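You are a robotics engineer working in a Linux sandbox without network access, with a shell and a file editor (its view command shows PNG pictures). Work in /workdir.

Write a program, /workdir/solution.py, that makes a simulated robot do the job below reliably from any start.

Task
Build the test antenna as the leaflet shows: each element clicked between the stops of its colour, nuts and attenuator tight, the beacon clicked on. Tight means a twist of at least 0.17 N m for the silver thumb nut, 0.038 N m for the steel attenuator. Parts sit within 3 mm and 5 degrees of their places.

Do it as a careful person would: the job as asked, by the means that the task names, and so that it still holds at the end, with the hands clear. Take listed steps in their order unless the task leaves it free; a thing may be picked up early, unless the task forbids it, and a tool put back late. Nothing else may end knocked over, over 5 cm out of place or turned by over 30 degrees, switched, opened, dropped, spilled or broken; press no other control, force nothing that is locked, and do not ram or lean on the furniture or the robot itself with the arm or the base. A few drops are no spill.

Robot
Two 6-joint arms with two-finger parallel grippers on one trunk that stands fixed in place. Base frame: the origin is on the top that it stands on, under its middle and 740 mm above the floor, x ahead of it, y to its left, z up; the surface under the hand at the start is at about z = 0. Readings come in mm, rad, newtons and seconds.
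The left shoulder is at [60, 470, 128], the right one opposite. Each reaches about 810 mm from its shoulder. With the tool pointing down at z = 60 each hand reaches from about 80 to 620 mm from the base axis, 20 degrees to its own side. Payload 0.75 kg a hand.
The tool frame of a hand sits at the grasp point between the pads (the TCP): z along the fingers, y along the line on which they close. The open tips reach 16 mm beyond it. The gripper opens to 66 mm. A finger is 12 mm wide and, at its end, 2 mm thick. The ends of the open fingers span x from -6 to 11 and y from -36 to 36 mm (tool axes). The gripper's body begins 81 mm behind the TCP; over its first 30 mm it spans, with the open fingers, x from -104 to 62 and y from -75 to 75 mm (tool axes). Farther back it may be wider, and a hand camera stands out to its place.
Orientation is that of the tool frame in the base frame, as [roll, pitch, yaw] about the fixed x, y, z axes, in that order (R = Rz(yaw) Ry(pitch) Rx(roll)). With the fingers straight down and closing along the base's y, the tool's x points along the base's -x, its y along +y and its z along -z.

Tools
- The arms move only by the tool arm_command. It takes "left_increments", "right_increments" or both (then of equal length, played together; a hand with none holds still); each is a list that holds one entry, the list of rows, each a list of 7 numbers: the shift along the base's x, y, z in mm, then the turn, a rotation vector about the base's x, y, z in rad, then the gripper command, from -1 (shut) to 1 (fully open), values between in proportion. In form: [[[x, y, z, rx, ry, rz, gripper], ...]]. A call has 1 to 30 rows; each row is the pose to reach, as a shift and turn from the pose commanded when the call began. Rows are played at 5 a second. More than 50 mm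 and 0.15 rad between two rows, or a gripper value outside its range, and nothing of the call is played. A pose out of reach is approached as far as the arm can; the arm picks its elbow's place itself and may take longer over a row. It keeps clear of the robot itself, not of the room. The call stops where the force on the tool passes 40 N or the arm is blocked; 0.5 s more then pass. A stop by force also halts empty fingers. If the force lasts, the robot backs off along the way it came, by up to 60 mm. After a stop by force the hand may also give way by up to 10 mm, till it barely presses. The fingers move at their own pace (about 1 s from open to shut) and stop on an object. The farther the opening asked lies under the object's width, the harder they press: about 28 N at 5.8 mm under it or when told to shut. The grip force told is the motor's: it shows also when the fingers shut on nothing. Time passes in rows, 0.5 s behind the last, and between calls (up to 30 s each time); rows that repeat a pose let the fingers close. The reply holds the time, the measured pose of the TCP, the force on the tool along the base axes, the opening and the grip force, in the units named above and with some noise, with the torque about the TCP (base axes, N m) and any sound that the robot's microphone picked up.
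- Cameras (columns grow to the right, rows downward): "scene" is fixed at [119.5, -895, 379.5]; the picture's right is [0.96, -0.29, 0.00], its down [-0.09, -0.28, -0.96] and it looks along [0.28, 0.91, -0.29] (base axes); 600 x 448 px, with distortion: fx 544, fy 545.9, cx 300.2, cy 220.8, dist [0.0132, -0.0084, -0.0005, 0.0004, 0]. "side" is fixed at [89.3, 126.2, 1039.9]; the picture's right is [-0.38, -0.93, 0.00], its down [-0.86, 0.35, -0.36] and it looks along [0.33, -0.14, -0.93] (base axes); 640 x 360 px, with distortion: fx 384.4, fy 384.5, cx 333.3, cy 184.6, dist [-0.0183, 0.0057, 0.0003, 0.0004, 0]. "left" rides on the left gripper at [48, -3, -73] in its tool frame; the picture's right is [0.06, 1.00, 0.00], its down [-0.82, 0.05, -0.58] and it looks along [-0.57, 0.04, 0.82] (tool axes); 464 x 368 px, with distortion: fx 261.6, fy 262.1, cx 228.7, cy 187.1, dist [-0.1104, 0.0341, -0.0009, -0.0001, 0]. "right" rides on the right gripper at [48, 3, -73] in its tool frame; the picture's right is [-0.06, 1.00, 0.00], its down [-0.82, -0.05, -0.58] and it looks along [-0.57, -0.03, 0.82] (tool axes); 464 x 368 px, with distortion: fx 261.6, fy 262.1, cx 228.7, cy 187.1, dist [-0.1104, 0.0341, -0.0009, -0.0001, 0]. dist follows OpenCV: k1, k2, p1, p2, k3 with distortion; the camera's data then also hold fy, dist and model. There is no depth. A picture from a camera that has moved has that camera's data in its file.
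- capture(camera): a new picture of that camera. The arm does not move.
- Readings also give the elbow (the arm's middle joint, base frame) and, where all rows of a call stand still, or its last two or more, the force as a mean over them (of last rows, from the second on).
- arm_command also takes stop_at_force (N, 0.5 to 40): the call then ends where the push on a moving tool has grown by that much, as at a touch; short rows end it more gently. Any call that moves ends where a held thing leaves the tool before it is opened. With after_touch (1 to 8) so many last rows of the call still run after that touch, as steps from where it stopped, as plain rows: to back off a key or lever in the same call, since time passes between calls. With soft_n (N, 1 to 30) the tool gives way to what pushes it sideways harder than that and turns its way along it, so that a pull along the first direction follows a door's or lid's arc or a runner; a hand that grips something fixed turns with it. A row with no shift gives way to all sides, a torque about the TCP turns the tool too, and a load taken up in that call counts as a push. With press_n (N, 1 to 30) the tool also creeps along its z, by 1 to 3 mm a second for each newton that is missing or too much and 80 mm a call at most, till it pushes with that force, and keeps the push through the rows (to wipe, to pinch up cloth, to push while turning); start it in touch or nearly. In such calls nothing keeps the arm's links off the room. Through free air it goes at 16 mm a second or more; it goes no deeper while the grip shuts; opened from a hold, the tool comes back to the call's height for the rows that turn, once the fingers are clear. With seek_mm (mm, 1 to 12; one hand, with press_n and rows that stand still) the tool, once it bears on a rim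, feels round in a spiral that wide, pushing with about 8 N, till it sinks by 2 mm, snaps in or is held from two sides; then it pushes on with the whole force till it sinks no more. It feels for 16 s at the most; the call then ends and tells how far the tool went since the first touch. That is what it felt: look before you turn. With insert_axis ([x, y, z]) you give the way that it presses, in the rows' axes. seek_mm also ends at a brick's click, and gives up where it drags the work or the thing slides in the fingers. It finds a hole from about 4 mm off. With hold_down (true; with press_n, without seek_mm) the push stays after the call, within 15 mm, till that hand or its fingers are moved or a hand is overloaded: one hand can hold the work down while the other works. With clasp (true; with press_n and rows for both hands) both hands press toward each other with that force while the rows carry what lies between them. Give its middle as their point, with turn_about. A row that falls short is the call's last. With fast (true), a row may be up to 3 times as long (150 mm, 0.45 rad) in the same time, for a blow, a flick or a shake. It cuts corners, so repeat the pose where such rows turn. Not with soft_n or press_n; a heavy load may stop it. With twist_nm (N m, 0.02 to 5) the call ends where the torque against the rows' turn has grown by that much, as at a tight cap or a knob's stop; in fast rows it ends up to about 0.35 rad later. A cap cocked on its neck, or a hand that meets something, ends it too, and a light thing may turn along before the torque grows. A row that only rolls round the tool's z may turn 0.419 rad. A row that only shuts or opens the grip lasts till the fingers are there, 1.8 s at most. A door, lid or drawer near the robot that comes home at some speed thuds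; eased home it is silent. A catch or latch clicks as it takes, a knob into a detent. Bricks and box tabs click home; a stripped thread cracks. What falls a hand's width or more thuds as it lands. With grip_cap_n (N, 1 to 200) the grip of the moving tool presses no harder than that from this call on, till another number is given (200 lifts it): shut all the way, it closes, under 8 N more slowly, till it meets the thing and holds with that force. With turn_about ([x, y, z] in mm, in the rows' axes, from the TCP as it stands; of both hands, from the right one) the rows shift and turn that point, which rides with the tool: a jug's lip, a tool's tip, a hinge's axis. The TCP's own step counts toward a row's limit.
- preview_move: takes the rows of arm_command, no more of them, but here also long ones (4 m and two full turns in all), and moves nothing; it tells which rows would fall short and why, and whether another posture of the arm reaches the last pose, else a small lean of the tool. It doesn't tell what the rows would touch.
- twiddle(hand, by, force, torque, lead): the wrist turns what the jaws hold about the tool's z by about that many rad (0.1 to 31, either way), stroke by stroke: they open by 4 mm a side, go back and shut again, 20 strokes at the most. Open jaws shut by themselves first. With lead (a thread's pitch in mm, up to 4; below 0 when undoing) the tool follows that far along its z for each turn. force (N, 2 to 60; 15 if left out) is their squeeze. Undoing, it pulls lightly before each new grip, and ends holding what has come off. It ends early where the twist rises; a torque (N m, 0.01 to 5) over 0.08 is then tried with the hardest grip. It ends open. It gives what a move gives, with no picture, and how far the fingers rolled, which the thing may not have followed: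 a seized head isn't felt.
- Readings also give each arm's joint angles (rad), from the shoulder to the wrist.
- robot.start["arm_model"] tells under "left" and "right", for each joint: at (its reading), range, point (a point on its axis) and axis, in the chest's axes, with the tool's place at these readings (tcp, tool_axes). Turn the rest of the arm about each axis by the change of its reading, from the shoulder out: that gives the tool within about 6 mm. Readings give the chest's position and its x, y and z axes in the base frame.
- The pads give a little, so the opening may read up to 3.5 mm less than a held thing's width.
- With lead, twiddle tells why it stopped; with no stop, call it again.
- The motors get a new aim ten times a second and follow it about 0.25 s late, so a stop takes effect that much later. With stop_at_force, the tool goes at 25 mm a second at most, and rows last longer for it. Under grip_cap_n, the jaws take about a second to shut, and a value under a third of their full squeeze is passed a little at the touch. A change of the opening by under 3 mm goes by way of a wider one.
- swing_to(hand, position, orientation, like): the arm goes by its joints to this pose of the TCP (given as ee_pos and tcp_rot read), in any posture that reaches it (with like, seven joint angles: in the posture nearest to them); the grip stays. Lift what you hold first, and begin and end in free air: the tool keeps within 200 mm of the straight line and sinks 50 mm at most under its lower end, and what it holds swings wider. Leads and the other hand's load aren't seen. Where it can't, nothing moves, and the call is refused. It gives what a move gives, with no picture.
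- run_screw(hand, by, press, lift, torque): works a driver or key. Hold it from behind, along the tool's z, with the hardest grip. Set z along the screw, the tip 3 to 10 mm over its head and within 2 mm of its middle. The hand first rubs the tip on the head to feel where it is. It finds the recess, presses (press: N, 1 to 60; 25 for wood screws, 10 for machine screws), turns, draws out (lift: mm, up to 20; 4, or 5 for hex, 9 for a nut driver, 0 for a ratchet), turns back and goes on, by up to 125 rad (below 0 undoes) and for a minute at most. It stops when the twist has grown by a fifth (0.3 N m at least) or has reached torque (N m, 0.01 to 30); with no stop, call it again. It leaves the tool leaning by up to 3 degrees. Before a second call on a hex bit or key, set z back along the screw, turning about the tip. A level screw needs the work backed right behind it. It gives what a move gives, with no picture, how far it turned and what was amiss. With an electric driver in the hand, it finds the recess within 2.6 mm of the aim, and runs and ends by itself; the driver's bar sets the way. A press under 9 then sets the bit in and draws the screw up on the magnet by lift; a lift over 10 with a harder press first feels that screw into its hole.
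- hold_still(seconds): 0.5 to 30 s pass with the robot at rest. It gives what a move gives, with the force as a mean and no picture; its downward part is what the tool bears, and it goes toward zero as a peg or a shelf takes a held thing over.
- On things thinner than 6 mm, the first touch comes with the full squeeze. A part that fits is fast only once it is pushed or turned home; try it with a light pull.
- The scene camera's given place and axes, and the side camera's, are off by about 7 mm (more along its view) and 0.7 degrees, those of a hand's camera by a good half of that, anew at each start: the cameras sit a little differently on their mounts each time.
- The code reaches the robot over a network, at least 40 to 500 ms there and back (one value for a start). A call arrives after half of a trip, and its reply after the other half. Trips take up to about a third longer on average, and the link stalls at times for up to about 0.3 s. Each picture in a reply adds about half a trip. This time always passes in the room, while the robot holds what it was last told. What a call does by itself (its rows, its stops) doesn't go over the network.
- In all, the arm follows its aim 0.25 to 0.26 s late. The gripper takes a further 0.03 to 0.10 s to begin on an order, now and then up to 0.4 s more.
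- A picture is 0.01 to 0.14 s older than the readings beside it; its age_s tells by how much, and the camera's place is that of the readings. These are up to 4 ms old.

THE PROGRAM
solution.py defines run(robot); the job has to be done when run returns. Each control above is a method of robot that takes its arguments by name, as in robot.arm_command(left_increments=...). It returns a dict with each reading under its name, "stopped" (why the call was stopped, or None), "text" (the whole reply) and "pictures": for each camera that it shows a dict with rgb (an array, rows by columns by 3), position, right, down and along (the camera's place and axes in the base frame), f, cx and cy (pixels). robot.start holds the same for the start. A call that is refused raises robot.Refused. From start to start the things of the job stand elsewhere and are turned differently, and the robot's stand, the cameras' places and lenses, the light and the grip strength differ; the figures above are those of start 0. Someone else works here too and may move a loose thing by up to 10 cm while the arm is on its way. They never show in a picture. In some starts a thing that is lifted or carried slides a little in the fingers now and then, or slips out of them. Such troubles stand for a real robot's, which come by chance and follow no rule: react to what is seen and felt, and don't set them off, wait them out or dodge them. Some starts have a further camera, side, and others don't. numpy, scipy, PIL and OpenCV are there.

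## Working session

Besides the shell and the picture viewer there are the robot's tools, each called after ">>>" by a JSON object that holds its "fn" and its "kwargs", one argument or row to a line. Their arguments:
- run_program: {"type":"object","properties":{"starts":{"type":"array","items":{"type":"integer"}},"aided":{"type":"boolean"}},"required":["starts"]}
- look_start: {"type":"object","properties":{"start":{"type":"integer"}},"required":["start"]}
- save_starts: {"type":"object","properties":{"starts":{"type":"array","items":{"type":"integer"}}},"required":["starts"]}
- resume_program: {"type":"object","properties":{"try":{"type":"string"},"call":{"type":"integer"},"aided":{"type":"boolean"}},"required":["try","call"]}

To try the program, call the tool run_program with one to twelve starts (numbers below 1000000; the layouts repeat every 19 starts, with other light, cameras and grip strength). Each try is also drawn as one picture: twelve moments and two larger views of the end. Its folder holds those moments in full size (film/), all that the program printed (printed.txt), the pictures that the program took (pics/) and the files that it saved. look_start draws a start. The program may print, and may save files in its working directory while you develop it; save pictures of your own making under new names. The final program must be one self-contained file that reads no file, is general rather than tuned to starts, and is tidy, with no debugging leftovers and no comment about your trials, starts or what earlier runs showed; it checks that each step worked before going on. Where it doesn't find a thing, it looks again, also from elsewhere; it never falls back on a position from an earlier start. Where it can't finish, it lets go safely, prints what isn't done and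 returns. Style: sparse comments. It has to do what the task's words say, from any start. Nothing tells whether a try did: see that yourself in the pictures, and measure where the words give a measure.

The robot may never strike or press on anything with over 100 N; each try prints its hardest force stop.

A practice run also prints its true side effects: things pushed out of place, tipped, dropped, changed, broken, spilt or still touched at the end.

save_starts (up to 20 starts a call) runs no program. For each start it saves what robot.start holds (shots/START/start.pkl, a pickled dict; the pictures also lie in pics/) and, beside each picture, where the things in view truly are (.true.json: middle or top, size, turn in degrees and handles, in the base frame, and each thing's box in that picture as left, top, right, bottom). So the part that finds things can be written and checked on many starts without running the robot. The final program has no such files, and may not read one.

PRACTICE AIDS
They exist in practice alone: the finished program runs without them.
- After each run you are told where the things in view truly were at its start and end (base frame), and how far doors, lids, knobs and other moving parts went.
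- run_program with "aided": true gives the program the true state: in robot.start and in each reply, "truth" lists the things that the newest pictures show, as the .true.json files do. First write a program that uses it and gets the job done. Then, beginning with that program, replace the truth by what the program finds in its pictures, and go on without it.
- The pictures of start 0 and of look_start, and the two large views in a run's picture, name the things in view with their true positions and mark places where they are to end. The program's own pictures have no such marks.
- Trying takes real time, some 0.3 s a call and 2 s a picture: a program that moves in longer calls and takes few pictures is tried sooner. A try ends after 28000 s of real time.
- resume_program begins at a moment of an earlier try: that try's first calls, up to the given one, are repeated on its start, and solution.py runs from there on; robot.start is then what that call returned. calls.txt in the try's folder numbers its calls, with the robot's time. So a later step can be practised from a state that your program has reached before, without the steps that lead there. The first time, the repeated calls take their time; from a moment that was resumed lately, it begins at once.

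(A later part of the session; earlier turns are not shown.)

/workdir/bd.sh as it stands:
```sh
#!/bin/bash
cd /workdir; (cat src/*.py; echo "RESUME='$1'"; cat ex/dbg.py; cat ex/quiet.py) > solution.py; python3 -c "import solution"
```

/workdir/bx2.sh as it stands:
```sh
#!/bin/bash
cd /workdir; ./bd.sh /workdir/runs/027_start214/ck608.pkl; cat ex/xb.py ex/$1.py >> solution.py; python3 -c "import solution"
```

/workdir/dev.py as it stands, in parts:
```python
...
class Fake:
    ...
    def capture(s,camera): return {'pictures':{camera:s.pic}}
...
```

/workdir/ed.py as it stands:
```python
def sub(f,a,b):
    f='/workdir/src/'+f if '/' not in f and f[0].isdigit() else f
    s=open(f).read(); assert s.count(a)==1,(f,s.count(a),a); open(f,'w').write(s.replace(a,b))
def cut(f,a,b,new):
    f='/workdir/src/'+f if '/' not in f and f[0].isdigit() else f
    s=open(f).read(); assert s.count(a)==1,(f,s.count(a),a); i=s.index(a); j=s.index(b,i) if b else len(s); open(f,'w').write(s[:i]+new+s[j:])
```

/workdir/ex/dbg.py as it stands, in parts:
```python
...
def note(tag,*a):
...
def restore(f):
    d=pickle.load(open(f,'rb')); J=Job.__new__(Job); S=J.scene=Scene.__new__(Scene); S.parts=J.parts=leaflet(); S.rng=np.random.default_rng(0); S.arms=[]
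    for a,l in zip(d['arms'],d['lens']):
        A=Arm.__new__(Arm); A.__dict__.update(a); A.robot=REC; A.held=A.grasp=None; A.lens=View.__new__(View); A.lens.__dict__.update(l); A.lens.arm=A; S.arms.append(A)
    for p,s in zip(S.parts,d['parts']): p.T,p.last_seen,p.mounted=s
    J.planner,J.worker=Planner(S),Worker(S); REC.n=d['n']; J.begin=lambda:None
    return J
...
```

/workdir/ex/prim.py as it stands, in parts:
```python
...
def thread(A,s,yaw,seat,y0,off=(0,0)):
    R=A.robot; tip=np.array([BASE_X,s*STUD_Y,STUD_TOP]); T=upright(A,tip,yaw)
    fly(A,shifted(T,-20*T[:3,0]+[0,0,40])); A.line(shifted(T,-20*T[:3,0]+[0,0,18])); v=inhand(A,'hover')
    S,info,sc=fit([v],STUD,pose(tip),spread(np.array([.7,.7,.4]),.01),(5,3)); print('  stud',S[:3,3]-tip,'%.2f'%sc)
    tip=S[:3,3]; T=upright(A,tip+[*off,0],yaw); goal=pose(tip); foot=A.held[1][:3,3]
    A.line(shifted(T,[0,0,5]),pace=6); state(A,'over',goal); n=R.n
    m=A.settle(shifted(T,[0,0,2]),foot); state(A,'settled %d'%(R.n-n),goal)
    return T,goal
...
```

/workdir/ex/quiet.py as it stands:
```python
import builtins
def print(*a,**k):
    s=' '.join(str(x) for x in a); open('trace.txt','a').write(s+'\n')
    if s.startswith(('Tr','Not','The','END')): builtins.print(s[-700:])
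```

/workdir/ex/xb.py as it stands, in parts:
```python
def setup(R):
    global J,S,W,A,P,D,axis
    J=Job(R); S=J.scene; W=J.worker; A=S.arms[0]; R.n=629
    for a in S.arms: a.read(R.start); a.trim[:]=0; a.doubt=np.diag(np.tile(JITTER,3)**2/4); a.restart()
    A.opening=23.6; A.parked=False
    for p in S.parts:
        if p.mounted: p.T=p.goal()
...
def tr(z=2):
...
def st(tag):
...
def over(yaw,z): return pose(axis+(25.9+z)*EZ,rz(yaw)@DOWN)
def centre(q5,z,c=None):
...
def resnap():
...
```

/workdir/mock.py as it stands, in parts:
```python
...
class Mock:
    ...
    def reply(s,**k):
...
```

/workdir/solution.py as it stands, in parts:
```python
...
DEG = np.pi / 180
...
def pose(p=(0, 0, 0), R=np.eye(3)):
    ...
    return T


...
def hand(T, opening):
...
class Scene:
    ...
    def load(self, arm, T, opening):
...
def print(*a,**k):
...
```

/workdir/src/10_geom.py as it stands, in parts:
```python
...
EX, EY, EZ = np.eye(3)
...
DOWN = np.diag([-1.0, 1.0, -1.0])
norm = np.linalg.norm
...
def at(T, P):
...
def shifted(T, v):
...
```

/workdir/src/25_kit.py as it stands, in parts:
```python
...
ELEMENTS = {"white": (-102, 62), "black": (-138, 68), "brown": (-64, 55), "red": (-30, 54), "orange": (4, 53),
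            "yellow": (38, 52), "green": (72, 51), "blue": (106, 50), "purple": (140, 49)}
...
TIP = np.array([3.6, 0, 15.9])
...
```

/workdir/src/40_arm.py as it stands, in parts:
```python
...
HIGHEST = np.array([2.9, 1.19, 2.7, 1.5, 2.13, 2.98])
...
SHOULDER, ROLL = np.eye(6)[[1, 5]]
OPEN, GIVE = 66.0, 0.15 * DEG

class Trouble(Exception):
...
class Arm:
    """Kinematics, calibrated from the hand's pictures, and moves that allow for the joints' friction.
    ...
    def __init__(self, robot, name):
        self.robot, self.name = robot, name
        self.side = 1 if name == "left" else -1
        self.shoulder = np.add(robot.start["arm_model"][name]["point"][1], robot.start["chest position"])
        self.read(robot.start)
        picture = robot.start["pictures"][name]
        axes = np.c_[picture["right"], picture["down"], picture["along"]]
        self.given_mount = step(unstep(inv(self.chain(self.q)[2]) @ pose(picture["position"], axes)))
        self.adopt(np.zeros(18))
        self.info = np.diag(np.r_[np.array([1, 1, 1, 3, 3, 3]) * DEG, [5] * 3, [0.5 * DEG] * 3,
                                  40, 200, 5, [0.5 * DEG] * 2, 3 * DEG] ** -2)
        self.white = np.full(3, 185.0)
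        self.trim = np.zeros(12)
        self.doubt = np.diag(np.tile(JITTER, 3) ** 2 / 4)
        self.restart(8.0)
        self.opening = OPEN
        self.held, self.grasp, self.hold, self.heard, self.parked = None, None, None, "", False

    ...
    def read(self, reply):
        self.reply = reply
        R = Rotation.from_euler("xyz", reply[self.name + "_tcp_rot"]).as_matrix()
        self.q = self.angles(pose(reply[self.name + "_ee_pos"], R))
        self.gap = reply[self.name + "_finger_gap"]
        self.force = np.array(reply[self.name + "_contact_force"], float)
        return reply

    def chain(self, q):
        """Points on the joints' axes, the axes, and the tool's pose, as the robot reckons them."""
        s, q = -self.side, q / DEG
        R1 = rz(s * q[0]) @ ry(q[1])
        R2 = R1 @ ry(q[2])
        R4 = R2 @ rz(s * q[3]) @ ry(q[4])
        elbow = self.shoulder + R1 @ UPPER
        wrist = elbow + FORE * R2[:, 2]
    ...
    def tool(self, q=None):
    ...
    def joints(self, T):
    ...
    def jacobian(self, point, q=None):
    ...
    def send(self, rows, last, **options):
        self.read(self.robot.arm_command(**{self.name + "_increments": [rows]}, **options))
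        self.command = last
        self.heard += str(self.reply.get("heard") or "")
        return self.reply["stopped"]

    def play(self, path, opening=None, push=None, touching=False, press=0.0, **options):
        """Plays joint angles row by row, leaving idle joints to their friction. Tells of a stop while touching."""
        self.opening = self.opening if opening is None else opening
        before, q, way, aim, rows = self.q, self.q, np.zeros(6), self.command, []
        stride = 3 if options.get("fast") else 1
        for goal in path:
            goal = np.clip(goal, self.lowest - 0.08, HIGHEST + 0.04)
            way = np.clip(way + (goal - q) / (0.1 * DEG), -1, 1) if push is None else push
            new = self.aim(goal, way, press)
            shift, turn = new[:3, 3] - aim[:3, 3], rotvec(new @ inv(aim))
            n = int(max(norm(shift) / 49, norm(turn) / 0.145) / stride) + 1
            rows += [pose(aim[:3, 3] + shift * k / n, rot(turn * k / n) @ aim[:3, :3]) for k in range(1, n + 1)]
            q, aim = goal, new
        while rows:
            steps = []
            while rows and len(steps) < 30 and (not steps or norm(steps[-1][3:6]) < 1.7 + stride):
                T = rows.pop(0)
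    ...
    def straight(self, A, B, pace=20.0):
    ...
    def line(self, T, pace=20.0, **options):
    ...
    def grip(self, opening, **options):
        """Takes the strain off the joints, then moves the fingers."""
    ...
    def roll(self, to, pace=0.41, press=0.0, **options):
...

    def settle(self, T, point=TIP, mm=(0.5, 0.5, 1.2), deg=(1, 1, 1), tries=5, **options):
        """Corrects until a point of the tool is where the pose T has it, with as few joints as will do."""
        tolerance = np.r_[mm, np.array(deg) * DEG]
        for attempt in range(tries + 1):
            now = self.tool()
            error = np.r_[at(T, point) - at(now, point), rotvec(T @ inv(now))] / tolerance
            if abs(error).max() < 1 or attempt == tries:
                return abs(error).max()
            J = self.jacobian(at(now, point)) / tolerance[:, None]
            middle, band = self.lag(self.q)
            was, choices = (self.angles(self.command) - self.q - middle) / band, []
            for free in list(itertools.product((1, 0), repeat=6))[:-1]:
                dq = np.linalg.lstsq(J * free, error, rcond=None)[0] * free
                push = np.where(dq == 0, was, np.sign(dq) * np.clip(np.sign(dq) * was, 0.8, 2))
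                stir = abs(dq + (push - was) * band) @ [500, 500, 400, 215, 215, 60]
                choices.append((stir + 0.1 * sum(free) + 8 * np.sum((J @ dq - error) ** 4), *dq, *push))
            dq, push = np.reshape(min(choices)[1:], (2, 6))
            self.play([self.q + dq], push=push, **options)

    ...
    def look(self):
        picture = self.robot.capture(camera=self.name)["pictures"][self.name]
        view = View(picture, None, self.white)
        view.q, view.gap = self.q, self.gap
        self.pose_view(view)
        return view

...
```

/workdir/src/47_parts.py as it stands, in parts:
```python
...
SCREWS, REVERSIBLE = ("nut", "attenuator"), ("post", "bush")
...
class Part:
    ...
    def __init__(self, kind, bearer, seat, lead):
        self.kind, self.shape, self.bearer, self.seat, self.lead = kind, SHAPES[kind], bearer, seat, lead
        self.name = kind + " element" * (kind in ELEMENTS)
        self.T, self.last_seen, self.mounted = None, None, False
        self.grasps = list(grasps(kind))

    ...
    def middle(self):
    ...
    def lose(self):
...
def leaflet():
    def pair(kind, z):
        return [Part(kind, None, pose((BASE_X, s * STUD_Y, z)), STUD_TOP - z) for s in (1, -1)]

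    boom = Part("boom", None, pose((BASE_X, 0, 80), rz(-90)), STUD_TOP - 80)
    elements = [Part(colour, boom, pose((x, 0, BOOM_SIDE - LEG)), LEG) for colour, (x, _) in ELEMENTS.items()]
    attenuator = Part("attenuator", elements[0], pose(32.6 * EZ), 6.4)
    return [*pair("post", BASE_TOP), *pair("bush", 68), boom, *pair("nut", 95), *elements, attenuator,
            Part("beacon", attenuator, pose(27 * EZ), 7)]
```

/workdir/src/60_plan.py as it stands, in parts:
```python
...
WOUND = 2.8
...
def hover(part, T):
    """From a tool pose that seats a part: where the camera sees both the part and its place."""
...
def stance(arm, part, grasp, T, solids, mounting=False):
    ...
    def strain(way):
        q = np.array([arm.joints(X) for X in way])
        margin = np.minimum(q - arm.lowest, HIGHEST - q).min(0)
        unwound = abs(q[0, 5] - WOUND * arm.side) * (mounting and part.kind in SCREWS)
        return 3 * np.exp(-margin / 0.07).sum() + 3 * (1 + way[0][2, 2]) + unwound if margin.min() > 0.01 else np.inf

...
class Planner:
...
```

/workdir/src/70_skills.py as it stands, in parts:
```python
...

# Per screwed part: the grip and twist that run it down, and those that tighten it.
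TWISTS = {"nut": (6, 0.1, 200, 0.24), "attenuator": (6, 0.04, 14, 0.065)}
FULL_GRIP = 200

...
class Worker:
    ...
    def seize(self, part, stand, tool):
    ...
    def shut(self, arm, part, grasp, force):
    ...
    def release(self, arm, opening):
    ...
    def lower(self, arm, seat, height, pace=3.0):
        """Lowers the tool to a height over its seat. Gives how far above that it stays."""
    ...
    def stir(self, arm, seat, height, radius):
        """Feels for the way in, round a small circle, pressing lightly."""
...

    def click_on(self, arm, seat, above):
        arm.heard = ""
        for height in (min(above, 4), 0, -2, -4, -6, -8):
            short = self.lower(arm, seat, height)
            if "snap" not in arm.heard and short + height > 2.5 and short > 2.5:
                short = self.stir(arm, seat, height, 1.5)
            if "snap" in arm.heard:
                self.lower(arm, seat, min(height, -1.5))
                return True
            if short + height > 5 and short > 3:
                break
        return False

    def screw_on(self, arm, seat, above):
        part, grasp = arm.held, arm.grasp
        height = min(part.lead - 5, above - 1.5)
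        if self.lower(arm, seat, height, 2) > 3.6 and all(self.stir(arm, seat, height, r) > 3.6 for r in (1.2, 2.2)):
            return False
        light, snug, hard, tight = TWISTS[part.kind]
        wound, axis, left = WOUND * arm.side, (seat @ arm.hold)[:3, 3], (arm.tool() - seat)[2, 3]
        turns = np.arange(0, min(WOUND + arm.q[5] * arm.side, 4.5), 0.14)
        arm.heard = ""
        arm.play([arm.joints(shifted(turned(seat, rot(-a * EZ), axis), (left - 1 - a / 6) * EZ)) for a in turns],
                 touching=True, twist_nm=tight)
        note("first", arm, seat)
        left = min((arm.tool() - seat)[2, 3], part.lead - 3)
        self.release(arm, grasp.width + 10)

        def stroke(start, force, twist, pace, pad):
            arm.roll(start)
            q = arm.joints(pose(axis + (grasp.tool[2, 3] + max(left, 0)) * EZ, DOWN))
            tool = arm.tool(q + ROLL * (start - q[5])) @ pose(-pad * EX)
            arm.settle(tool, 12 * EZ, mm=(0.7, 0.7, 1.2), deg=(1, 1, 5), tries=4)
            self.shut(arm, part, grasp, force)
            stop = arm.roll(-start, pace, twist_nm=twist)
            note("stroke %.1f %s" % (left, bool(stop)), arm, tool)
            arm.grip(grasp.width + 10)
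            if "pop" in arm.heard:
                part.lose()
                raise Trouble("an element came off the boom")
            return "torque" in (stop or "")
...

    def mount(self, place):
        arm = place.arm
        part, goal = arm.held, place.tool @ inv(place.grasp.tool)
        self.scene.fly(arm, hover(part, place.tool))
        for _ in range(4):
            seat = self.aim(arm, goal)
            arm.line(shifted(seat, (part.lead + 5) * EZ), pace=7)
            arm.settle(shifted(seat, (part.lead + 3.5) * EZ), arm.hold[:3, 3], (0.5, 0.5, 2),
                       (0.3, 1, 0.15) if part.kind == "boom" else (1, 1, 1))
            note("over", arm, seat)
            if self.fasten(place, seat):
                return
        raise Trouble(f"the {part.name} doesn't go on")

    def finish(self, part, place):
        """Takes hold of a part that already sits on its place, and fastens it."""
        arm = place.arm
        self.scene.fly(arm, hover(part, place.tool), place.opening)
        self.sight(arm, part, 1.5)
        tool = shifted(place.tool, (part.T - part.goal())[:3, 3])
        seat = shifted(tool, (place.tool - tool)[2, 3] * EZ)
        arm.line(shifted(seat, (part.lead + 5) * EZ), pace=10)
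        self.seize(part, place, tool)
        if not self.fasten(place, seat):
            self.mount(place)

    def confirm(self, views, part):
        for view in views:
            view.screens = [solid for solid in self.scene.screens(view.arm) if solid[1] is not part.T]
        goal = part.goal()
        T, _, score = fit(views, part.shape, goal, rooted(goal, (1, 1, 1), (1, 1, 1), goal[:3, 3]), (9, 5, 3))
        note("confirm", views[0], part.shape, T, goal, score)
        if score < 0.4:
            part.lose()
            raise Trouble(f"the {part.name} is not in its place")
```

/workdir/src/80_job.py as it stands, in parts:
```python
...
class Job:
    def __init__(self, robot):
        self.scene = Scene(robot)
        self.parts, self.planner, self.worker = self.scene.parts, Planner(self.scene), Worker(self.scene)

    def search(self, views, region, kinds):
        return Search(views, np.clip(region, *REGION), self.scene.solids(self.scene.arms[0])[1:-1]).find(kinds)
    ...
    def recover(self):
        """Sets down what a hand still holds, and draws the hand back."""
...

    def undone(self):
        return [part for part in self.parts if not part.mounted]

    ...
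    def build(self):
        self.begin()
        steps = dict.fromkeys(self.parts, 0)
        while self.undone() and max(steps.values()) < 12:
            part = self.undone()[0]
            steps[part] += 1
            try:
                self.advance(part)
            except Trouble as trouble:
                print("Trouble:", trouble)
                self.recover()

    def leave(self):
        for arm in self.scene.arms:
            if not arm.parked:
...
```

```bash
cd /workdir; cat runs/035*/trace.txt | cut -c1-150
```

```text
633 shut [ 0.4  0.1 16.4] r [-0.1 -0.   0.3  0.1 -0.4  0. ] F [-6.  6.  0.] M 0.0 g 13.2 2.8 
635 back [ 0.9 -0.1 17.9] r [ 0.  -0.   0.4  0.1 -0.3  0.5] F [-3.  5.  0.] M -0.03 g 13.2 3.3 
   att [ 0.7 -0.4  4.7] 0.82 [('white', [365.0, 93.0, 105.0], 90.0, 0)]
641 shut12 [ 0.2 -0.1 18.3] r [-0.   0.  -0.1  0.1  0.1 -0.1] F [ 1. -2.  1.] M 0.01 g 12.9 11.9 
642 lifted [ 0.2  0.2 28.4] r [ 0.  -1.4  0.1 -0.  -0.1  0.1] F [ 5. -5. -2.] M 0.01 g 12.9 11.8 
  645 hold 0.82 -0.4,0.0,0.5 r 0.2,-1.0,0.0
  645 aim 0.83 -0.3,-0.4,0.3 r -0.1,-0.0,0.0
   AIM hover [ 0.1 -0.6 -3.6] tool [0.6 0.  3.6] hold [-0.7 -0.   0.5]
  647 hold 0.85 -0.2,0.0,-0.1 r 0.1,-1.5,0.0
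  647 aim 0.71 0.4,0.4,0.5 r -0.0,-0.1,-0.0
   AIM close [ 0.7  0.2 -4. ] tool [-0.1 -0.7  4. ] hold [-0.7 -0.  -0.1]
651 peck [ 0.1 -0.1  6.4] -> [ 0.2  0.  -0.3] [-4.  4.  5.] 
   HEARD 652 pop
660 put [ 0.1  0.1 18.1] r [-0.2  1.3  0.3  0.2 -0.1 -0.1] F [ 1. -3.  7.] M 0.02 g 12.7 33.5 
   att [ 0.4 -0.6  4.5] 0.82 [('white', [365.0, 92.0, 105.0], 89.0, 0)]
673 dip shut [  0.6  -0.2 -10. ] r [ 0.1 -0.   0.1  0.   0.1 -0. ] F [ 4. -4.  3.] M 0.02 g 21.5 10.2 
674 press5 [  0.6   0.  -10.1] r [ 0.   1.5  0.3 -0.1 -0.1  0.1] F [-3.  4.  8.] M -0.01 g 21.5 9.7 snap
676 resnapped [-0.2  0.4 12.4] r [-0.1 -1.1 -0.9  0.1  0.5 -0. ] F [ 0.  2. -6.] M -0.02 g 34.3 0.1 
681 shut12 [ 0.3  0.3 16.7] r [ 0. -0.  0. -0. -0.  0.] F [ 3. -2.  1.] M 0.01 g 12.7 12.5 
682 lifted [-0.1  0.3 28.4] r [-0.  -1.2  0.  -0.  -0.  -0.1] F [  7. -10.   1.] M -0.01 g 12.7 12.1 
691 peck [ 1.5 -1.2  5.5] -> [ 1.3 -1.5  2.3] [-0.  0.  6.] 
700 peck [-1.6  1.3  5. ] -> [-1.5  1.2  3.1] [-4.  6.  4.] 
705 peck [0.2 0.5 5.8] -> [-0.  -0.5 -0.1] [-3.  3.  3.] 
   HEARD 706 pop
714 put [ 0.4  0.1 16.8] r [ 0.1  1.2  0.6 -0.2 -0.3 -0. ] F [ 0. -1.  6.] M 0.02 g 12.4 33.3 
   att [ 0.8 -0.8  4.8] 0.84 [('white', [365.0, 92.0, 105.0], 90.0, 0)]
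725 dip shut [ -0.1  -0.2 -10.6] r [ 0.   0.  -0.1 -0.   0.   0. ] F [-0.  1.  0.] M -0.02 g 21.6 10.0 snap
726 press5 [ -0.2   0.1 -10.7] r [-0.   1.5  0.2  0.1 -0.1 -0. ] F [-3.  3.  9.] M 0.02 g 21.6 9.9 
727 press10 [ -0.2   0.1 -10.8] r [-0.   1.9  0.4  0.   0.   0. ] F [-2.  3.  9.] M 0.01 g 21.6 9.8 
728 press15 [ -0.3   0.3 -11. ] r [ 0.   2.2  0.7 -0.1 -0.1  0.1] F [-4.  5. 13.] M -0.02 g 21.6 9.7 
730 resnapped [-0.1 -0.5 12.5] r [-0.  -1.4 -0.2 -0.   0.  -0.1] F [-2. -0. -5.] M 0.04 g 34.4 0.0 
738 shut12 [ 0.3  0.  18.2] r [-0. -0. -0.  0.  0. -0.] F [ 3. -3.  0.] M 0.01 g 12.9 9.8 
739 lifted [ 0.5  0.1 31.6] r [ 0.1 -0.9 -0.1 -0.1  0.2  0. ] F [ 7. -9.  1.] M -0.05 g 12.9 9.4 
748 peck [ 0.3 -0.7  6.7] -> [ 0.8 -0.7  2. ] [-2.  1.  4.] 
757 peck [0.6 1.  5.6] -> [ 0.1  0.2 -0.1] [-0. -0.  9.] 
   HEARD 758 pop
761 put [ 0.9 -0.3 18.1] r [0.1 1.3 0.3 0.  0.1 0.1] F [ 4. -4. 12.] M 0.05 g 12.5 27.9 
   att [ 1.  -0.7  4.4] 0.83 [('white', [365.0, 92.0, 105.0], 90.0, 0)]
773 dip shut [ 0.4  0.2 -8.9] r [ 0.  -0.   0.1  0.  -0.1  0. ] F [ 0. -1. -0.] M -0.02 g 21.3 10.1 
774 press5 [ 0.1  0.3 -9. ] r [-0.   1.6  0.2 -0.  -0.   0. ] F [-7.  7.  1.] M 0.03 g 21.3 9.8 snap
776 resnapped [ 0.6 -0.4 13.1] r [ 0.2 -1.2 -0.5 -0.1  0.4  0.2] F [ 0.  1. -5.] M -0.03 g 34.4 0.1 
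780 shut12 [ 0.6  0.1 15.7] r [ 0.   0.1 -0.1  0.   0.   0. ] F [ 0. -1. -0.] M 0.01 g 12.8 10.1 
781 lifted [ 0.1  0.  27. ] r [-0.  -1.3  0.3 -0.1 -0.3  0. ] F [ 4. -5. -2.] M -0.01 g 12.8 9.8 
790 peck [-1.4  0.1  7.1] -> [-0.8 -0.2  1.8] [-2.  4.  3.] 
   HEARD 791 pop
794 put [ 1.  -0.2 15.2] r [-0.1  0.6  0.3  0.1  0.1 -0.3] F [-0.  0.  4.] M 0.04 g 12.5 30.1 
   att [ 1.  -0.7  4.4] 0.82 [('white', [365.0, 92.0, 105.0], 90.0, 0)]
803 dip shut [ -0.4   0.2 -10.1] r [-0.   0.   0.  -0.  -0.2 -0.1] F [-3.  2.  0.] M 0.03 g 21.4 9.5 snap
804 press5 [ -0.4   0.2 -10.3] r [-0.   1.5  0.2 -0.   0.   0. ] F [-1.  1.  8.] M 0.01 g 21.4 10.4 
805 press10 [ -0.4   0.2 -10.7] r [-0.   1.9  0.4 -0.   0.1  0. ] F [-2.  4. 10.] M 0.02 g 21.4 10.3 
806 press15 [ -0.4   0.1 -11.3] r [-0.   2.3  0.4  0.   0.3  0. ] F [ 4. -5. 20.] M -0.02 g 21.5 10.3 
808 resnapped [ 0.  -0.6 13. ] r [ 0.1 -1.1 -0.6 -0.2  0.5  0.2] F [ 0. -1. -5.] M -0.02 g 34.9 0.1 
812 shut12 [ 0.3  1.  16. ] r [ 0.   0.1 -0.1 -0.1  0.1  0. ] F [ 4. -5.  1.] M 0.02 g 13.2 9.8 
813 lifted [-0.1  1.7 25.5] r [-0.  -1.4  0.1  0.1 -0.3  0.1] F [ 3. -2. -4.] M -0.01 g 13.2 10.2 
820 peck [-0.3  1.3  6.6] -> [-0.3  0.2  0. ] [ 0. -1.  5.] 
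   HEARD 821 pop
823 put [ 0.7  0.5 15.6] r [-0.   1.3  0.3  0.2  0.1  0.1] F [-0.  1.  8.] M 0.04 g 12.4 30.7 
   att [ 0.8 -0.5  4.3] 0.82 [('white', [365.0, 92.0, 105.0], 90.0, 0)]
832 dip shut [  0.7   0.4 -10.4] r [ 0.  -0.   0.1 -0.  -0.1  0. ] F [-1. -0.  0.] M 0.03 g 21.3 10.0 
833 press5 [  0.3   0.2 -10.5] r [ 0.   1.5  0.2 -0.2 -0.   0.2] F [-7.  6.  2.] M 0.01 g 21.3 10.2 snap
835 resnapped [-0.5  0.2 12.6] r [ 0.2 -1.3 -0.3 -0.2 -0.1 -0.1] F [ 0. -0. -5.] M 0.0 g 34.3 0.0 
842 shut12 [ 0.5 -0.  18. ] r [ 0.   0.1 -0.1 -0.1  0.1  0. ] F [ 0. -1.  0.] M 0.02 g 12.7 11.0 
843 lifted [-0.1 -0.1 28.5] r [-0.  -1.3  0.1 -0.1 -0.1 -0. ] F [ 5. -7. -0.] M 0.02 g 12.7 11.8 
852 peck [ 0.4 -0.6  7.8] -> [-0.2  0.1 -0.2] [-4.  7.  4.] 
   HEARD 853 pop
855 put [ 0.6  0.4 19. ] r [-0.  -1.   0.5 -0.  -0.4  0. ] F [  9. -10.   4.] M -0.04 g 12.5 33.4 
   att [ 0.5 -0.5  5.3] 0.82 [('white', [365.0, 92.0, 107.0], 89.0, 0)]
866 dip shut [ -0.5   0.1 -10.1] r [-0. -0. -0. -0.  0.  0.] F [ 1. -2.  1.] M 0.0 g 21.8 10.0 
867 press5 [ -0.5   0.2 -10.5] r [ 0.   1.5  0.1 -0.   0.1  0. ] F [-0.  1.  4.] M 0.04 g 21.8 10.0 
868 press10 [ -0.4   0.3 -11.4] r [ 0.1  1.8  0.4 -0.1  0.   0.1] F [-2.  1.  7.] M -0.02 g 21.8 10.1 snap
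870 resnapped [-0.4  0.7 14.4] r [ 0.1 -1.  -0.7 -0.2  0.3 -0.1] F [ 3. -3. -2.] M 0.03 g 33.8 0.1 
873 shut12 [ 0.4  0.6 14.8] r [-0. -0.  0.  0.  0. -0.] F [ 0. -1. -0.] M 0.02 g 13.1 12.0 
   HEARD 874 pop
874 lifted [ 0.3  1.2 25.2] r [ 0.1 -1.3 -0.  -0.  -0.1  0. ] F [ 5. -7. -1.] M -0.02 g 13.1 11.8 pop
883 peck [ 2.6 -0.1  8.6] -> [ 2.7 -0.3  8.6] [-7. 10. 11.] 
892 peck [-1.4  0.4  7. ] -> [-1.2 -0.1  0.9] [-3.  6.  1.] 
901 peck [0.2 3.5 7.2] -> [-0.2  3.8  3.8] [-3.  4.  7.] 
910 peck [-0.2 -1.9  6.8] -> [-0.1 -2.4  3.7] [-2.  4.  7.] 
918 put [ 0.4  0.1 14.6] r [ 0.1  1.3  0.3  0.   0.1 -0.1] F [ 4. -2. 13.] M -0.03 g 12.7 32.7 
   att [ 0.4 -0.9  4.6] 0.84 [('white', [365.0, 92.0, 105.0], 90.0, 0)]
926 shut12 [ 1.4 -0.4 16.9] r [ 0.   0.1 -0.1 -0.1  0.1  0. ] F [-0.  0. -1.] M 0.01 g 13.0 9.2 
927 lifted [ 1.3  0.  27. ] r [ 0.1 -1.3 -0.  -0.2 -0.   0.1] F [ 4. -5. -3.] M 0.04 g 13.0 9.8 
  930 hold 0.86 0.5,-0.1,-0.5 r -1.0,0.1,-0.0
  930 aim 0.25 -0.4,-0.6,-0.5 r 0.0,0.0,0.0
Traceback (most recent call last):
  File "solution.py", line 1870, in run
    try: _run(REC)
         ~~~~^^^^^
  File "solution.py", line 1929, in _run
    T0=pick(q); aimed(T0)
                ~~~~~^^^^
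  File "solution.py", line 1913, in aimed
    A.line(H,pace=7); A.hold=inv(G.tool); seat=W.aim(A,goal)
                                               ~~~~~^^^^^^^^
  File "solution.py", line 1526, in aim
    raise Trouble(f"the {part.bearer.name} is not in its place")
<run_path>.Trouble: the white element is not in its place

END real 656 calls 930 t1536 cpu 5
```

```bash
cd /workdir; cat ed.py; python3 - <<'E'
from ed import *
sub('src/40_arm.py','''        for goal in path:
            goal = np.clip(goal, self.lowest - 0.08, HIGHEST + 0.04)
            way = np.clip(way + (goal - q) / (0.1 * DEG), -1, 1) if push is None else push
''','''        for i, goal in enumerate(path):
            goal = np.clip(goal, self.lowest - 0.08, HIGHEST + 0.04)
            way = np.clip(way + (goal - q) / (0.1 * DEG), -1, 1) if push is None else np.resize(push, (i + 1, 6))[i]
''')
sub('src/40_arm.py','''    def settle(self, T,''','''    def bear(self, press):
        """Bears down, easing the joints each way in turn so that a chamfer can guide the hand. Gives how far it sank."""
        top = self.tool()[2, 3]
        self.play([self.q] * len(EASING), push=EASING, press=press, touching=True)
        return top - self.tool()[2, 3]

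    def settle(self, T,''')
sub('src/40_arm.py','''OPEN, GIVE =''','''EASING = np.repeat([[a, 1, 0, -a, b, 0] for a, b in ((0.8, 0.8), (-0.8, 0.8), (-0.8, -0.8), (0.8, -0.8), (0, 0))], 2, 0)
OPEN, GIVE =''')
E
cat > /tmp/j.py <<'E'
import sys; sys.path.insert(0,'/workdir')
import pickle,numpy as np
import solution as s
class R: start=pickle.load(open('/workdir/shots/0/start.pkl','rb'))
for n in ('left','right'):
    A=s.Arm(R,n); q=A.joints(s.pose((365,102,145),s.DOWN)); print(q, '\n', A.jacobian(np.array([365,102,120.]),q)[:3].round())
E
./bd.sh; python3 /tmp/j.py
```

```text
def sub(f,a,b):
    f='/workdir/src/'+f if '/' not in f and f[0].isdigit() else f
    s=open(f).read(); assert s.count(a)==1,(f,s.count(a),a); open(f,'w').write(s.replace(a,b))
def cut(f,a,b,new):
    f='/workdir/src/'+f if '/' not in f and f[0].isdigit() else f
    s=open(f).read(); assert s.count(a)==1,(f,s.count(a),a); i=s.index(a); j=s.index(b,i) if b else len(s); open(f,'w').write(s[:i]+new+s[j:])
[ 0.9  0.4  1.2 -0.   1.5  0.9] 
 [[-368.   -5. -163. -172. -144.    0.]
 [-305.    6.  197. -143.  173.    0.]
 [  -0. -478. -298.    0.   -0.   -0.]]
[1.1 1.1 0.2 0.  1.9 1.1] 
 [[-572.   -4.  -49. -188.  -94.   65.]
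 [ 305.   -7.  -93.  100. -177.  -35.]
 [   0. -648. -358.    0.  -74.    0.]]
```

```bash
cd /workdir; sed -i 's/\[\[a, 1, 0, -a, b, 0\]/[[a, 1, 0, a, b, 0]/' src/40_arm.py; cat > ex/x9.py <<'E'
def _run(R):
    setup(R); A.grip(30)
    G=[g for g in P.grasps if g.mounts][0]
    def pick(q0):
        centre(q0,1); A.grip(0,grip_cap_n=1); A.roll(2.6,.13); h=st('back'); A.grip(24)
        centre(2.6,2.6); A.grip(0,grip_cap_n=3); T0=A.tool()
        A.play([A.q-SHOULDER*k/500 for k in range(1,12)],push=-SHOULDER,touching=True); h+=st('lifted'); A.grip(0,grip_cap_n=200)
        if 'pop' in h: raise Trouble('pop')
        return T0
    def peck(T0,d,press):
        T=shifted(T0,d); A.line(shifted(T,8*EZ),pace=5); A.settle(shifted(T,6.5*EZ),26*EZ,(.5,.5,1.5),tries=4); e=lambda:at(A.tool(),26*EZ)-at(T0,26*EZ); a=e()
        n=(a[2]-1.5)/ -A.jacobian(at(A.tool(),26*EZ))[2,1]
        A.play([A.q+SHOULDER*n*k/4 for k in range(1,5)],push=SHOULDER,touching=True); L=[e()]
        for p in press: A.bear(p); L.append(e())
        print(REC.n,'peck',a,'->',*L,A.force.round(),A.heard)
        A.grip(24); tr(3)
        h=A.heard; A.heard=''; return h
    q=-1.5
    for d in ((1.5,0),(-1.5,0),(0,1.5),(0,-1.5),(1.2,-1.2),(-1.2,1.2),(1.2,1.2)):
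        T0=pick(q); q=1.2
        if 'pop' in peck(T0,np.r_[d,0],(4,4,7,7,10)): resnap()
    for k in range(9):
        centre(2.7,1); A.grip(0,grip_cap_n=1); h=st('shut'); A.roll(-2.7,.13); h+=st('turned'); A.grip(24); tr(3)
        if 'pop' in h+A.heard: resnap()
E
./bx2.sh x9
```

```text
(no output)
```

>>> {"fn": "resume_program", "kwargs": {
  "try": "027_start214",
  "call": 629,
  "aided": true
}}

```text
start 214: the program ran to its end; ended at 1277 s after 79 calls; force stops 0; side effects: yg attenuator is still touched; picture: runs/036_start214/film.png
truly, at the start (base frame, mm): aluminium boom middle [273.0, -10.0, 24.0], turned -90.0 degrees; black post middle [626.0, 288.0, 23.0], turned -82.0 degrees; cream bush middle [472.0, 168.0, 14.0], turned -106.0 degrees; black post middle [466.0, -300.0, 31.0], turned 178.0 degrees; cream bush middle [150.0, -213.0, 6.0], turned 148.0 degrees; silver thumb nut middle [312.0, 144.0, 15.0], turned -1.0 degrees; silver thumb nut middle [305.0, -256.0, 15.0], turned 76.0 degrees; black reflector middle [177.0, -287.0, 16.0], turned -173.0 degrees; white dipole middle [499.0, 260.0, 20.0], turned -13.0 degrees; brown director middle [389.0, -351.0, 24.0], turned 36.0 degrees; red director middle [190.0, 338.0, 16.0], turned -171.0 degrees; orange director middle [496.0, -124.0, 16.0], turned -168.0 degrees; yellow director middle [185.0, 208.0, 16.0], turned -39.0 degrees; green director middle [166.0, -154.0, 16.0], turned 165.0 degrees; blue director middle [240.0, 293.0, 24.0], turned -106.0 degrees; purple director middle [182.0, 126.0, 16.0], turned 167.0 degrees
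truly, at the end (base frame, mm): aluminium boom middle [365.0, -9.0, 89.0], turned -90.0 degrees; black post middle [366.0, 166.0, 45.0], turned 8.0 degrees; cream bush middle [366.0, 166.0, 74.0], turned -169.0 degrees; black post middle [366.0, -186.0, 45.0], turned 55.0 degrees; cream bush middle [366.0, -186.0, 74.0], turned -138.0 degrees; silver thumb nut middle [366.0, 166.0, 102.0], turned 71.0 degrees; silver thumb nut middle [366.0, -186.0, 102.0], turned 180.0 degrees; black reflector middle [365.0, 129.0, 102.0], turned -91.0 degrees; white dipole middle [365.0, 94.0, 108.0], turned 88.0 degrees; brown director middle [365.0, 55.0, 102.0], turned 91.0 degrees; red director middle [365.0, 21.0, 102.0], turned 91.0 degrees; orange director middle [365.0, -13.0, 102.0], turned -89.0 degrees; yellow director middle [365.0, -47.0, 102.0], turned -90.0 degrees; green director middle [365.0, -81.0, 102.0], turned -90.0 degrees; blue director middle [365.0, -115.0, 102.0], turned 89.0 degrees; purple director middle [365.0, -149.0, 102.0], turned 88.0 degrees
ick
    centre(q0,1); A.grip(0,grip_cap_n=1); A.roll(2.6,.13); h=st('back'); A.grip(24)
                                          ~~~~~~^^^^^^^^^
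  File "solution.py", line 664, in roll
    return self.play([path[0], *path] if press else path[1:], push=push, touching=not self.opening, press=press,
           ~~~~~~~~~^^^^^^^^^^^^^^^^^^^^^^^^^^^^^^^^^^^^^^^^^^^^^^^^^^^^^^^^^^^^^^^^^^^^^^^^^^^^^^^^^^^^^^^^^^^^
                     fast=pace > 0.14, **options)
                     ^^^^^^^^^^^^^^^^^^^^^^^^^^^^
  File "solution.py", line 631, in play
    raise Trouble(stop)
<run_path>.Trouble: stopped in row 10 (left hand): the held thing left the tool; the commanded pose is now the measured one

END real 221 calls 708 t1277 cpu 2
```

```bash
cd /workdir; cat runs/036*/trace.txt | sed 's/ r \[[^]]*\]//' | cut -c1-190
```

```text
640 back [ 0.5 -0.3 16.2] F [-1.  1.  0.] M 0.01 g 13.2 3.0 
644 lifted [ 1.  -0.9 27.6] F [ 8. -9.  0.] M 0.02 g 13.1 3.8 
654 peck [ 1.9 -0.   6.2] -> [ 1.3 -0.4  2.6] [-0.1  0.2  0. ] [-0.1  0.2 -0.1] [-0.1  0.2 -0.1] [-0.1  0.2 -0.1] [-0.1  0.2 -0.1] [ 1. -2. 13.] 
   att [ 0.5 -0.2  4.4] 0.80 [('white', [365.0, 93.0, 105.0], 90.0, 0)]
660 back [ 0.5 -0.5 16.1] F [ 3. -3.  0.] M 0.01 g 13.4 1.7 
664 lifted [ 0.1  0.3 25.7] F [ 4. -4. -3.] M 0.04 g 13.0 5.8 
673 peck [-1.9  0.1  5.8] -> [-1.1 -0.5  2.8] [ 0.2  0.3 -0.1] [ 0.1  0.3 -0.1] [ 0.2  0.2 -0.2] [ 0.3  0.1 -0.3] [ 0.3  0.1 -0.3] [ 4. -4. 17.] 
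   att [ 0.7 -0.6  4.6] 0.81 [('white', [365.0, 93.0, 105.0], 90.0, 0)]
683 back [ 0.9 -0.5 15.7] F [ 1. -2.  1.] M 0.0 g 13.3 2.9 
689 lifted [-0.3  0.5 26. ] F [ 6. -7. -1.] M 0.01 g 13.6 3.3 
701 peck [1.1 0.6 5.6] -> [0.8 0.4 1. ] [ 0.7  0.6 -0.1] [ 0.7  0.6 -0.1] [ 0.7  0.6 -0.2] [ 0.7  0.6 -0.2] [ 0.7  0.6 -0.2] [-2.  4.  9.] 
   att [ 0.7 -0.5  4.2] 0.83 [('white', [365.0, 93.0, 105.0], 90.0, 0)]
   HEARD 706 pop
   STOP 707 stopped in row 10 (left hand): the held thing left the tool; the commanded pose is now the measured one
Traceback (most recent call last):
  File "solution.py", line 1877, in run
    try: _run(REC)
         ~~~~^^^^^
  File "solution.py", line 1927, in _run
    T0=pick(q); q=1.2
  File "solution.py", line 1912, in pick
    centre(q0,1); A.grip(0,grip_cap_n=1); A.roll(2.6,.13); h=st('back'); A.grip(24)
                                          ~~~~~~^^^^^^^^^
  File "solution.py", line 664, in roll
    return self.play([path[0], *path] if press else path[1:], push=push, touching=not self.opening, press=press,
           ~~~~~~~~~^^^^^^^^^^^^^^^^^^^^^^^^^^^^^^^^^^^^^^^^^^^^^^^^^^^^^^^^^^^^^^^^^^^^^^^^^^^^^^^^^^^^^^^^^^^^
  File "solution.py", line 631, in play
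    raise Trouble(stop)
<run_path>.Trouble: stopped in row 10 (left hand): the held thing left the tool; the commanded pose is now the measured one

END real 221 calls 708 t1277 cpu 2
```

```bash
cd /workdir; cat lg.py; python3 lg.py 036_start214 698 708 629 | cut -c1-200; python3 - <<'E'
import pickle
L=pickle.load(open('runs/036_start214/log.pkl','rb'))
for i in (705,706,707):
    n,k,r=L[i-630]; print(i,n,{a:b for a,b in k.items() if 'incr' not in a},[[round(x,2) for x in row] for row in list(k.values())[0][0][:3]], r['time_s'])
E
```

```text
import pickle,sys,glob,numpy as np
np.set_printoptions(precision=1,suppress=True)
L=pickle.load(open(glob.glob(f'/workdir/runs/{sys.argv[1]}*/log.pkl')[0],'rb')); n0=int(sys.argv[4]) if len(sys.argv)>4 else 0; A='left'
for i,(n,k,r) in enumerate(L):
    if n=='arm_command': A='left' if 'left_increments' in k else 'right'
    if not int(sys.argv[2])<=i+1+n0<=int(sys.argv[3]): continue
    if n=='capture': print(i+1+n0,'pic'); continue
    rows=np.array(k[A+'_increments'][0]) if n=='arm_command' else np.zeros((1,7))
    ex={a:str(v)[:70] for a,v in r.items() if a not in('text','truth','time_s','chest position','chest axes') and not a.startswith(('left_','right_','stopped in')) and 'allow a turn' not in a and v}
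    print(i+1+n0,'%.1f'%r['time_s'],A[0],len(rows),rows[-1,:3],'%.0f°'%np.degrees(np.linalg.norm(rows[-1,3:6])),'|',*r[A+'_ee_pos'],'F',*[round(x) for x in r[A+'_contact_force']],'M',r[A+'_moment'][2],'g',r[A+'_finger_gap'],r[A+'_grasp_force'],[a[:50]+v for a,v in ex.items()] or '')
698 1258.0 l 10 [-0.1  0.1 -1.1] 0° | 363.4 89.0 145.9 F -6 6 3 M 0.01 g 12.3 33.0 
699 1260.8 l 10 [-0.2  0.2 -2.5] 1° | 363.4 89.0 145.8 F 2 -2 12 M 0.03 g 12.3 33.6 
700 1263.6 l 10 [-0.   0.  -0.1] 0° | 363.4 89.0 145.8 F 3 -2 15 M 0.01 g 12.3 32.8 
701 1266.4 l 10 [-0.3  0.3 -2.5] 0° | 363.4 89.0 145.8 F -2 4 9 M 0.0 g 12.3 32.9 
702 1268.0 l 3 [ 0.5 -0.7 18.8] 2° | 363.2 89.2 146.1 F -2 0 -2 M -0.02 g 24.3 0.0 
703 pic
704 1270.0 l 4 [-0.1  0.1  0.6] 80° | 363.4 89.3 146.4 F 1 -2 -1 M -0.01 g 24.3 0.0 
705 1271.0 l 1 [-1.9  0.5  5.6] 3° | 362.5 88.5 144.1 F 9 -11 3 M 0.03 g 24.3 0.0 
706 1273.2 l 3 [ 1.3 -1.3 -7.8] 1° | 362.0 88.7 144.5 F -4 4 1 M 0.0 g 13.7 3.3 ['heardpop']
707 1275.9 l 11 [-0.6  0.3  0.1] 81° | 361.9 87.9 144.8 F -2 3 0 M 0.0 g 12.2 0.6 ['stoppedstopped in row 10 (left hand): the held thing left the tool; the comma']
708 1277.2 l 1 [0. 0. 0.] 0° | 361.9 87.9 144.9 F -1 3 0 M 0.02 g 12.1 1.4 
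705 arm_command {} [[-1.89, 0.53, 5.61, -0.05, -0.03, 0.0, -0.27]] 1271.0
706 arm_command {'grip_cap_n': 1} [[1.27, -1.31, -7.77, 0.02, 0.01, 0.0, -0.27], [1.27, -1.31, -7.77, 0.02, 0.01, 0.0, -1.0], [1.27, -1.31, -7.77, 0.02, 0.01, 0.0, -1.0]] 1273.2
707 arm_command {'fast': False} [[-0.51, 0.22, 0.35, -0.0, 0.01, 0.13, -1.0], [-0.52, 0.23, 0.32, -0.01, 0.01, 0.26, -1.0], [-0.53, 0.24, 0.29, -0.01, 0.02, 0.39, -1.0]] 1275.9
```

```bash
cd /workdir; ls runs/036_start214 runs/036_start214/film runs/036_start214/pics; python3 -c "
from PIL import Image
import glob
for f in sorted(glob.glob('runs/036_start214/film/*'))[-3:]: print(f,Image.open(f).size)"
```

```text
runs/036_start214:
calls.txt
d0656.jpg
d0675.jpg
d0703.jpg
film
film.png
log.pkl
pics
printed.txt
solution.py
trace.txt

runs/036_start214/film:
00_1132s.png
01_1132s.png
02_1194s.png
03_1194s.png
04_1194s.png
05_1194s.png
06_1258s.png
07_1258s.png
08_1258s.png
09_1258s.png
10_1277s.png
11_1277s.png

runs/036_start214/pics:
709_left.json
709_left.png
729_left.json
729_left.png
758_left.json
758_left.png
runs/036_start214/film/09_1258s.png (640, 400)
runs/036_start214/film/10_1277s.png (640, 400)
runs/036_start214/film/11_1277s.png (640, 400)
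```

View /workdir/runs/036_start214/d0703.jpg

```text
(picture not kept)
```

```bash
cd /workdir; python3 - <<'E'
from ed import *
f='70_skills.py'
cut(f,'# Per screwed part:','FULL_GRIP','''# Per screwed part: its thread's pitch, the turn that runs it home, the grip for that, and the twist that tightens it.
THREADS = {"nut": (1.0, 40, 5, 0.24), "attenuator": (0.5, 25, 1, 0.12)}
''')
cut(f,'    def click_on(','    def mount(self','''    def click_on(self, arm, seat, above):
        self.lower(arm, seat, min(above, 2))
        for press in (4, 7, 10, 14, 18):
            arm.bear(press)
            note("bear %d" % press, arm, seat)
            short = (arm.tool() - seat)[2, 3]
            if "snap" not in arm.heard and arm.held.kind in ELEMENTS and press > 4 and short > 2.5:
                short = self.stir(arm, seat, 0, 1.5)
            if "snap" in arm.heard or short > 6:
                break
        return "snap" in arm.heard or arm.held.was_home and short < 2

    def start_on(self, arm, seat, above):
        """Sets a part on its thread."""
        part = arm.held
        pitch, part.slack = THREADS[part.kind][:2]
        rest = pitch * part.slack / (2 * np.pi)
        self.lower(arm, seat, min(rest + 1, above), 2)
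        for press in (4, 5, 7):
            if arm.bear(press) < 0.3:
                break
        note("bear %d" % press, arm, seat)
        return (arm.tool() - seat)[2, 3] < rest + 2.6

    def stroke(self, place, part, start, end, pace, twist=None):
        """Turns a part on its thread, lightly held or else hard up to a twist. Tells whether it grew stiff."""
        arm, grasp, (pitch, _, force, _) = place.arm, place.grasp, THREADS[part.kind]
        arm.roll(start, opening=grasp.width + 10)
        q = arm.joints(pose(part.T[:3, 3] + grasp.tool[2, 3] * EZ, DOWN))
        tool = arm.tool(q + ROLL * (start - q[5])) @ pose(-1.5 * bool(twist) * EX)
        arm.settle(tool, 12 * EZ, mm=(0.6, 0.35 if part.bearer else 0.6, 1.2), deg=(1, 1, 5), tries=7)
        note("centred", arm, tool)
        self.shut(arm, part, grasp, force)
        if twist and "pop" not in arm.heard:
            arm.bear(4, grip_cap_n=FULL_GRIP)
        stop = "pop" not in arm.heard and arm.roll(end, pace, 5 * bool(twist), twist_nm=twist or 0.11)
        turn = abs(arm.q[5] - start)
        part.T = shifted(part.T, -pitch * np.clip(part.slack, 0, turn) / (2 * np.pi) * EZ)
        part.slack -= turn
        note("stroke %.1f %s" % (part.slack, bool(stop)), arm, tool)
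        arm.grip(grasp.width + 10)
        if "pop" in arm.heard:
            raise Trouble("an element came loose")
        return "torque" in (stop or "")

    def screw_home(self, place, part):
        """The dipole's clip yields along the boom, so on what it bears the fingers shut only across the boom."""
        side = place.arm.side
        across = place.arm.joints(pose(part.T[:3, 3], DOWN))[5] % np.pi - np.pi / 2
        wound = across + side * np.pi * (abs(across + side * np.pi) < WOUND) if part.bearer else side * WOUND
        while part.slack > -25:
            stiff = self.stroke(place, part, wound, -side * WOUND, 0.13 if part.bearer or part.slack < 9 else 0.41)
            if (stiff or part.slack < 0) and self.stroke(place, part, across + 0.4 * side, across - 0.4 * side, 0.05,
                                                         THREADS[part.kind][3]):
                return place.arm.roll(place.arm.joints(place.tool)[5], opening=place.opening)
        part.slack = 0
        part.lose()
        raise Trouble(f"the {part.name} doesn't get tight")

    def draw_back(self, place, part):
        arm, clear = place.arm, place.arm.tool()
        clear[2, 3] = place.tool[2, 3] + part.lead + 4
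        arm.play(arm.straight(arm.tool(), clear, 10) + arm.straight(clear, hover(part, place.tool), 10))

    def fasten(self, place, seat):
        """Slides, clicks or screws the held part home and draws back; if it doesn't go, with the part."""
        arm, part, arm.heard = place.arm, place.arm.held, ""
        how = self.start_on if part.kind in SCREWS else self.click_on if part.bearer else self.slide_on
        if not how(arm, seat, (arm.tool() - seat)[2, 3]):
            return self.draw_back(place, part)
        self.release(arm, place.opening)
        return self.conclude(place, part)

    def conclude(self, place, part):
        if part.kind in SCREWS:
            self.screw_home(place, part)
        part.T, part.mounted, part.was_home = part.goal(), True, True
        self.draw_back(place, part)
        self.confirm([self.scene.look(place.arm)], part)

''')
sub(f,'''            if self.fasten(place, seat):
                return
''','''            self.fasten(place, seat)
            if part.mounted:
                return
''')
cut(f,'        self.seize(part, place, tool)\n','    def confirm','''        if part.kind in SCREWS:
            arm.line(tool, pace=6)
            arm.heard = ""
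            return self.conclude(place, part)
        self.seize(part, place, tool)
        self.fasten(place, seat)
        return part.mounted or self.mount(place)

''')
f='40_arm.py'
sub(f,'''    def bear(self, press):
        """Bears down, easing the joints each way in turn so that a chamfer can guide the hand. Gives how far it sank."""
        top = self.tool()[2, 3]
        self.play([self.q] * len(EASING), push=EASING, press=press, touching=True)''','''    def bear(self, press, **options):
        """Bears down, easing the joints each way in turn so that a chamfer can guide the hand. Gives how far it sank."""
        top = self.tool()[2, 3]
        self.play([self.q] * len(EASING), push=EASING, press=press, touching=True, **options)''')
sub(f,'''        self.heard += str(self.reply.get("heard") or "")
''','')
sub(f,'''        self.read(robot.start)
''','''        self.heard, self.clicks, self.pops = "", 0, []
        self.read(robot.start)
''')
sub(f,'''        self.held, self.grasp, self.hold, self.heard, self.parked = None, None, None, "", False''','''        self.held, self.grasp, self.hold, self.parked = None, None, None, False''')
sub(f,'''        self.force = np.array(reply[self.name + "_contact_force"], float)
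        return reply
''','''        self.force = np.array(reply[self.name + "_contact_force"], float)
        self.listen(reply)

    def listen(self, reply):
        sound = str(reply.get("heard") or "")
        self.heard += sound
        self.clicks += sound.count("snap") - sound.count("pop")
        self.pops += [self.q] * sound.count("pop")
        return reply
''')
sub(f,'self.robot.capture(camera=self.name)["pictures"]','self.listen(self.robot.capture(camera=self.name))["pictures"]')
f='47_parts.py'
sub(f,'self.T, self.last_seen, self.mounted = None, None, False','self.T, self.last_seen, self.mounted, self.was_home, self.slack = None, None, False, False, 0')
sub(f,'pose(32.6 * EZ), 6.4)','pose(33.5 * EZ), 6)')
sub(f,'pose(27 * EZ), 7)','pose(26.5 * EZ), 7.5)')
f='60_plan.py'
sub(f,'''        unwound = abs(q[0, 5] - WOUND * arm.side) * (mounting and part.kind in SCREWS)
        return 3 * np.exp(-margin / 0.07).sum() + 3 * (1 + way[0][2, 2]) + unwound if margin.min() > 0.01 else np.inf''','''        crosswise = 4 * abs(way[0][0, 1]) * (mounting and part.bearer is not None)
        return 3 * np.exp(-margin / 0.07).sum() + 3 * (1 + way[0][2, 2]) + crosswise if margin.min() > 0.01 else np.inf''')
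f='80_job.py'
sub(f,'''        self.parts, self.planner, self.worker = self.scene.parts, Planner(self.scene), Worker(self.scene)
''','''        self.parts, self.planner, self.worker = self.scene.parts, Planner(self.scene), Worker(self.scene)
        self.suspects = []
''')
sub(f,'''    def undone(self):''','''    def mind_pops(self):
        """While fewer clicks hold than parts are clicked on, takes one near the pop as loose, to be pressed home again."""
        arms = self.scene.arms
        clicked = [part for part in self.parts if part.mounted and part.bearer and part.kind not in SCREWS]
        for arm in arms:
            while arm.pops:
                tip = at(arm.tool(arm.pops.pop()), TIP)
                self.suspects[:0] = sorted(clicked, key=lambda part: norm((part.middle() - tip)[:2]) // 10)[:3]
        missing = len(clicked) - sum(arm.clicks for arm in arms)
        if missing > 0 and self.suspects:
            self.suspects.pop(0).mounted = False
        else:
            arms[0].clicks += max(missing, 0)
            self.suspects = []

    def undone(self):''')
sub(f,'''                self.recover()

    def leave''','''                self.recover()
            self.mind_pops()

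    def leave''')
sub('ex/dbg.py','J.planner,J.worker=Planner(S),Worker(S);','''
    for A in S.arms: A.pops=[]; A.clicks=0
    S.arms[0].clicks=sum(p.mounted and p.bearer is not None and p.kind not in SCREWS for p in S.parts); J.suspects=[]
    for p in S.parts: p.was_home=p.mounted
    J.planner,J.worker=Planner(S),Worker(S);'''.lstrip())
E
cat > ex/x10.py <<'E'
def _run(R):
    setup(R); A.grip(30); A.line(over(100,25),pace=5)
    P.T=shifted(P.goal(),2.5*EZ); P.slack=24
    _s=W.stroke
    def stroke(*a):
        r=_s(*a); tr(2); return r
    W.stroke=stroke
    J.build(); J.leave(); print('The end',[p.name for p in J.undone()])
E
./bx2.sh x10
```

```text
(no output)
```

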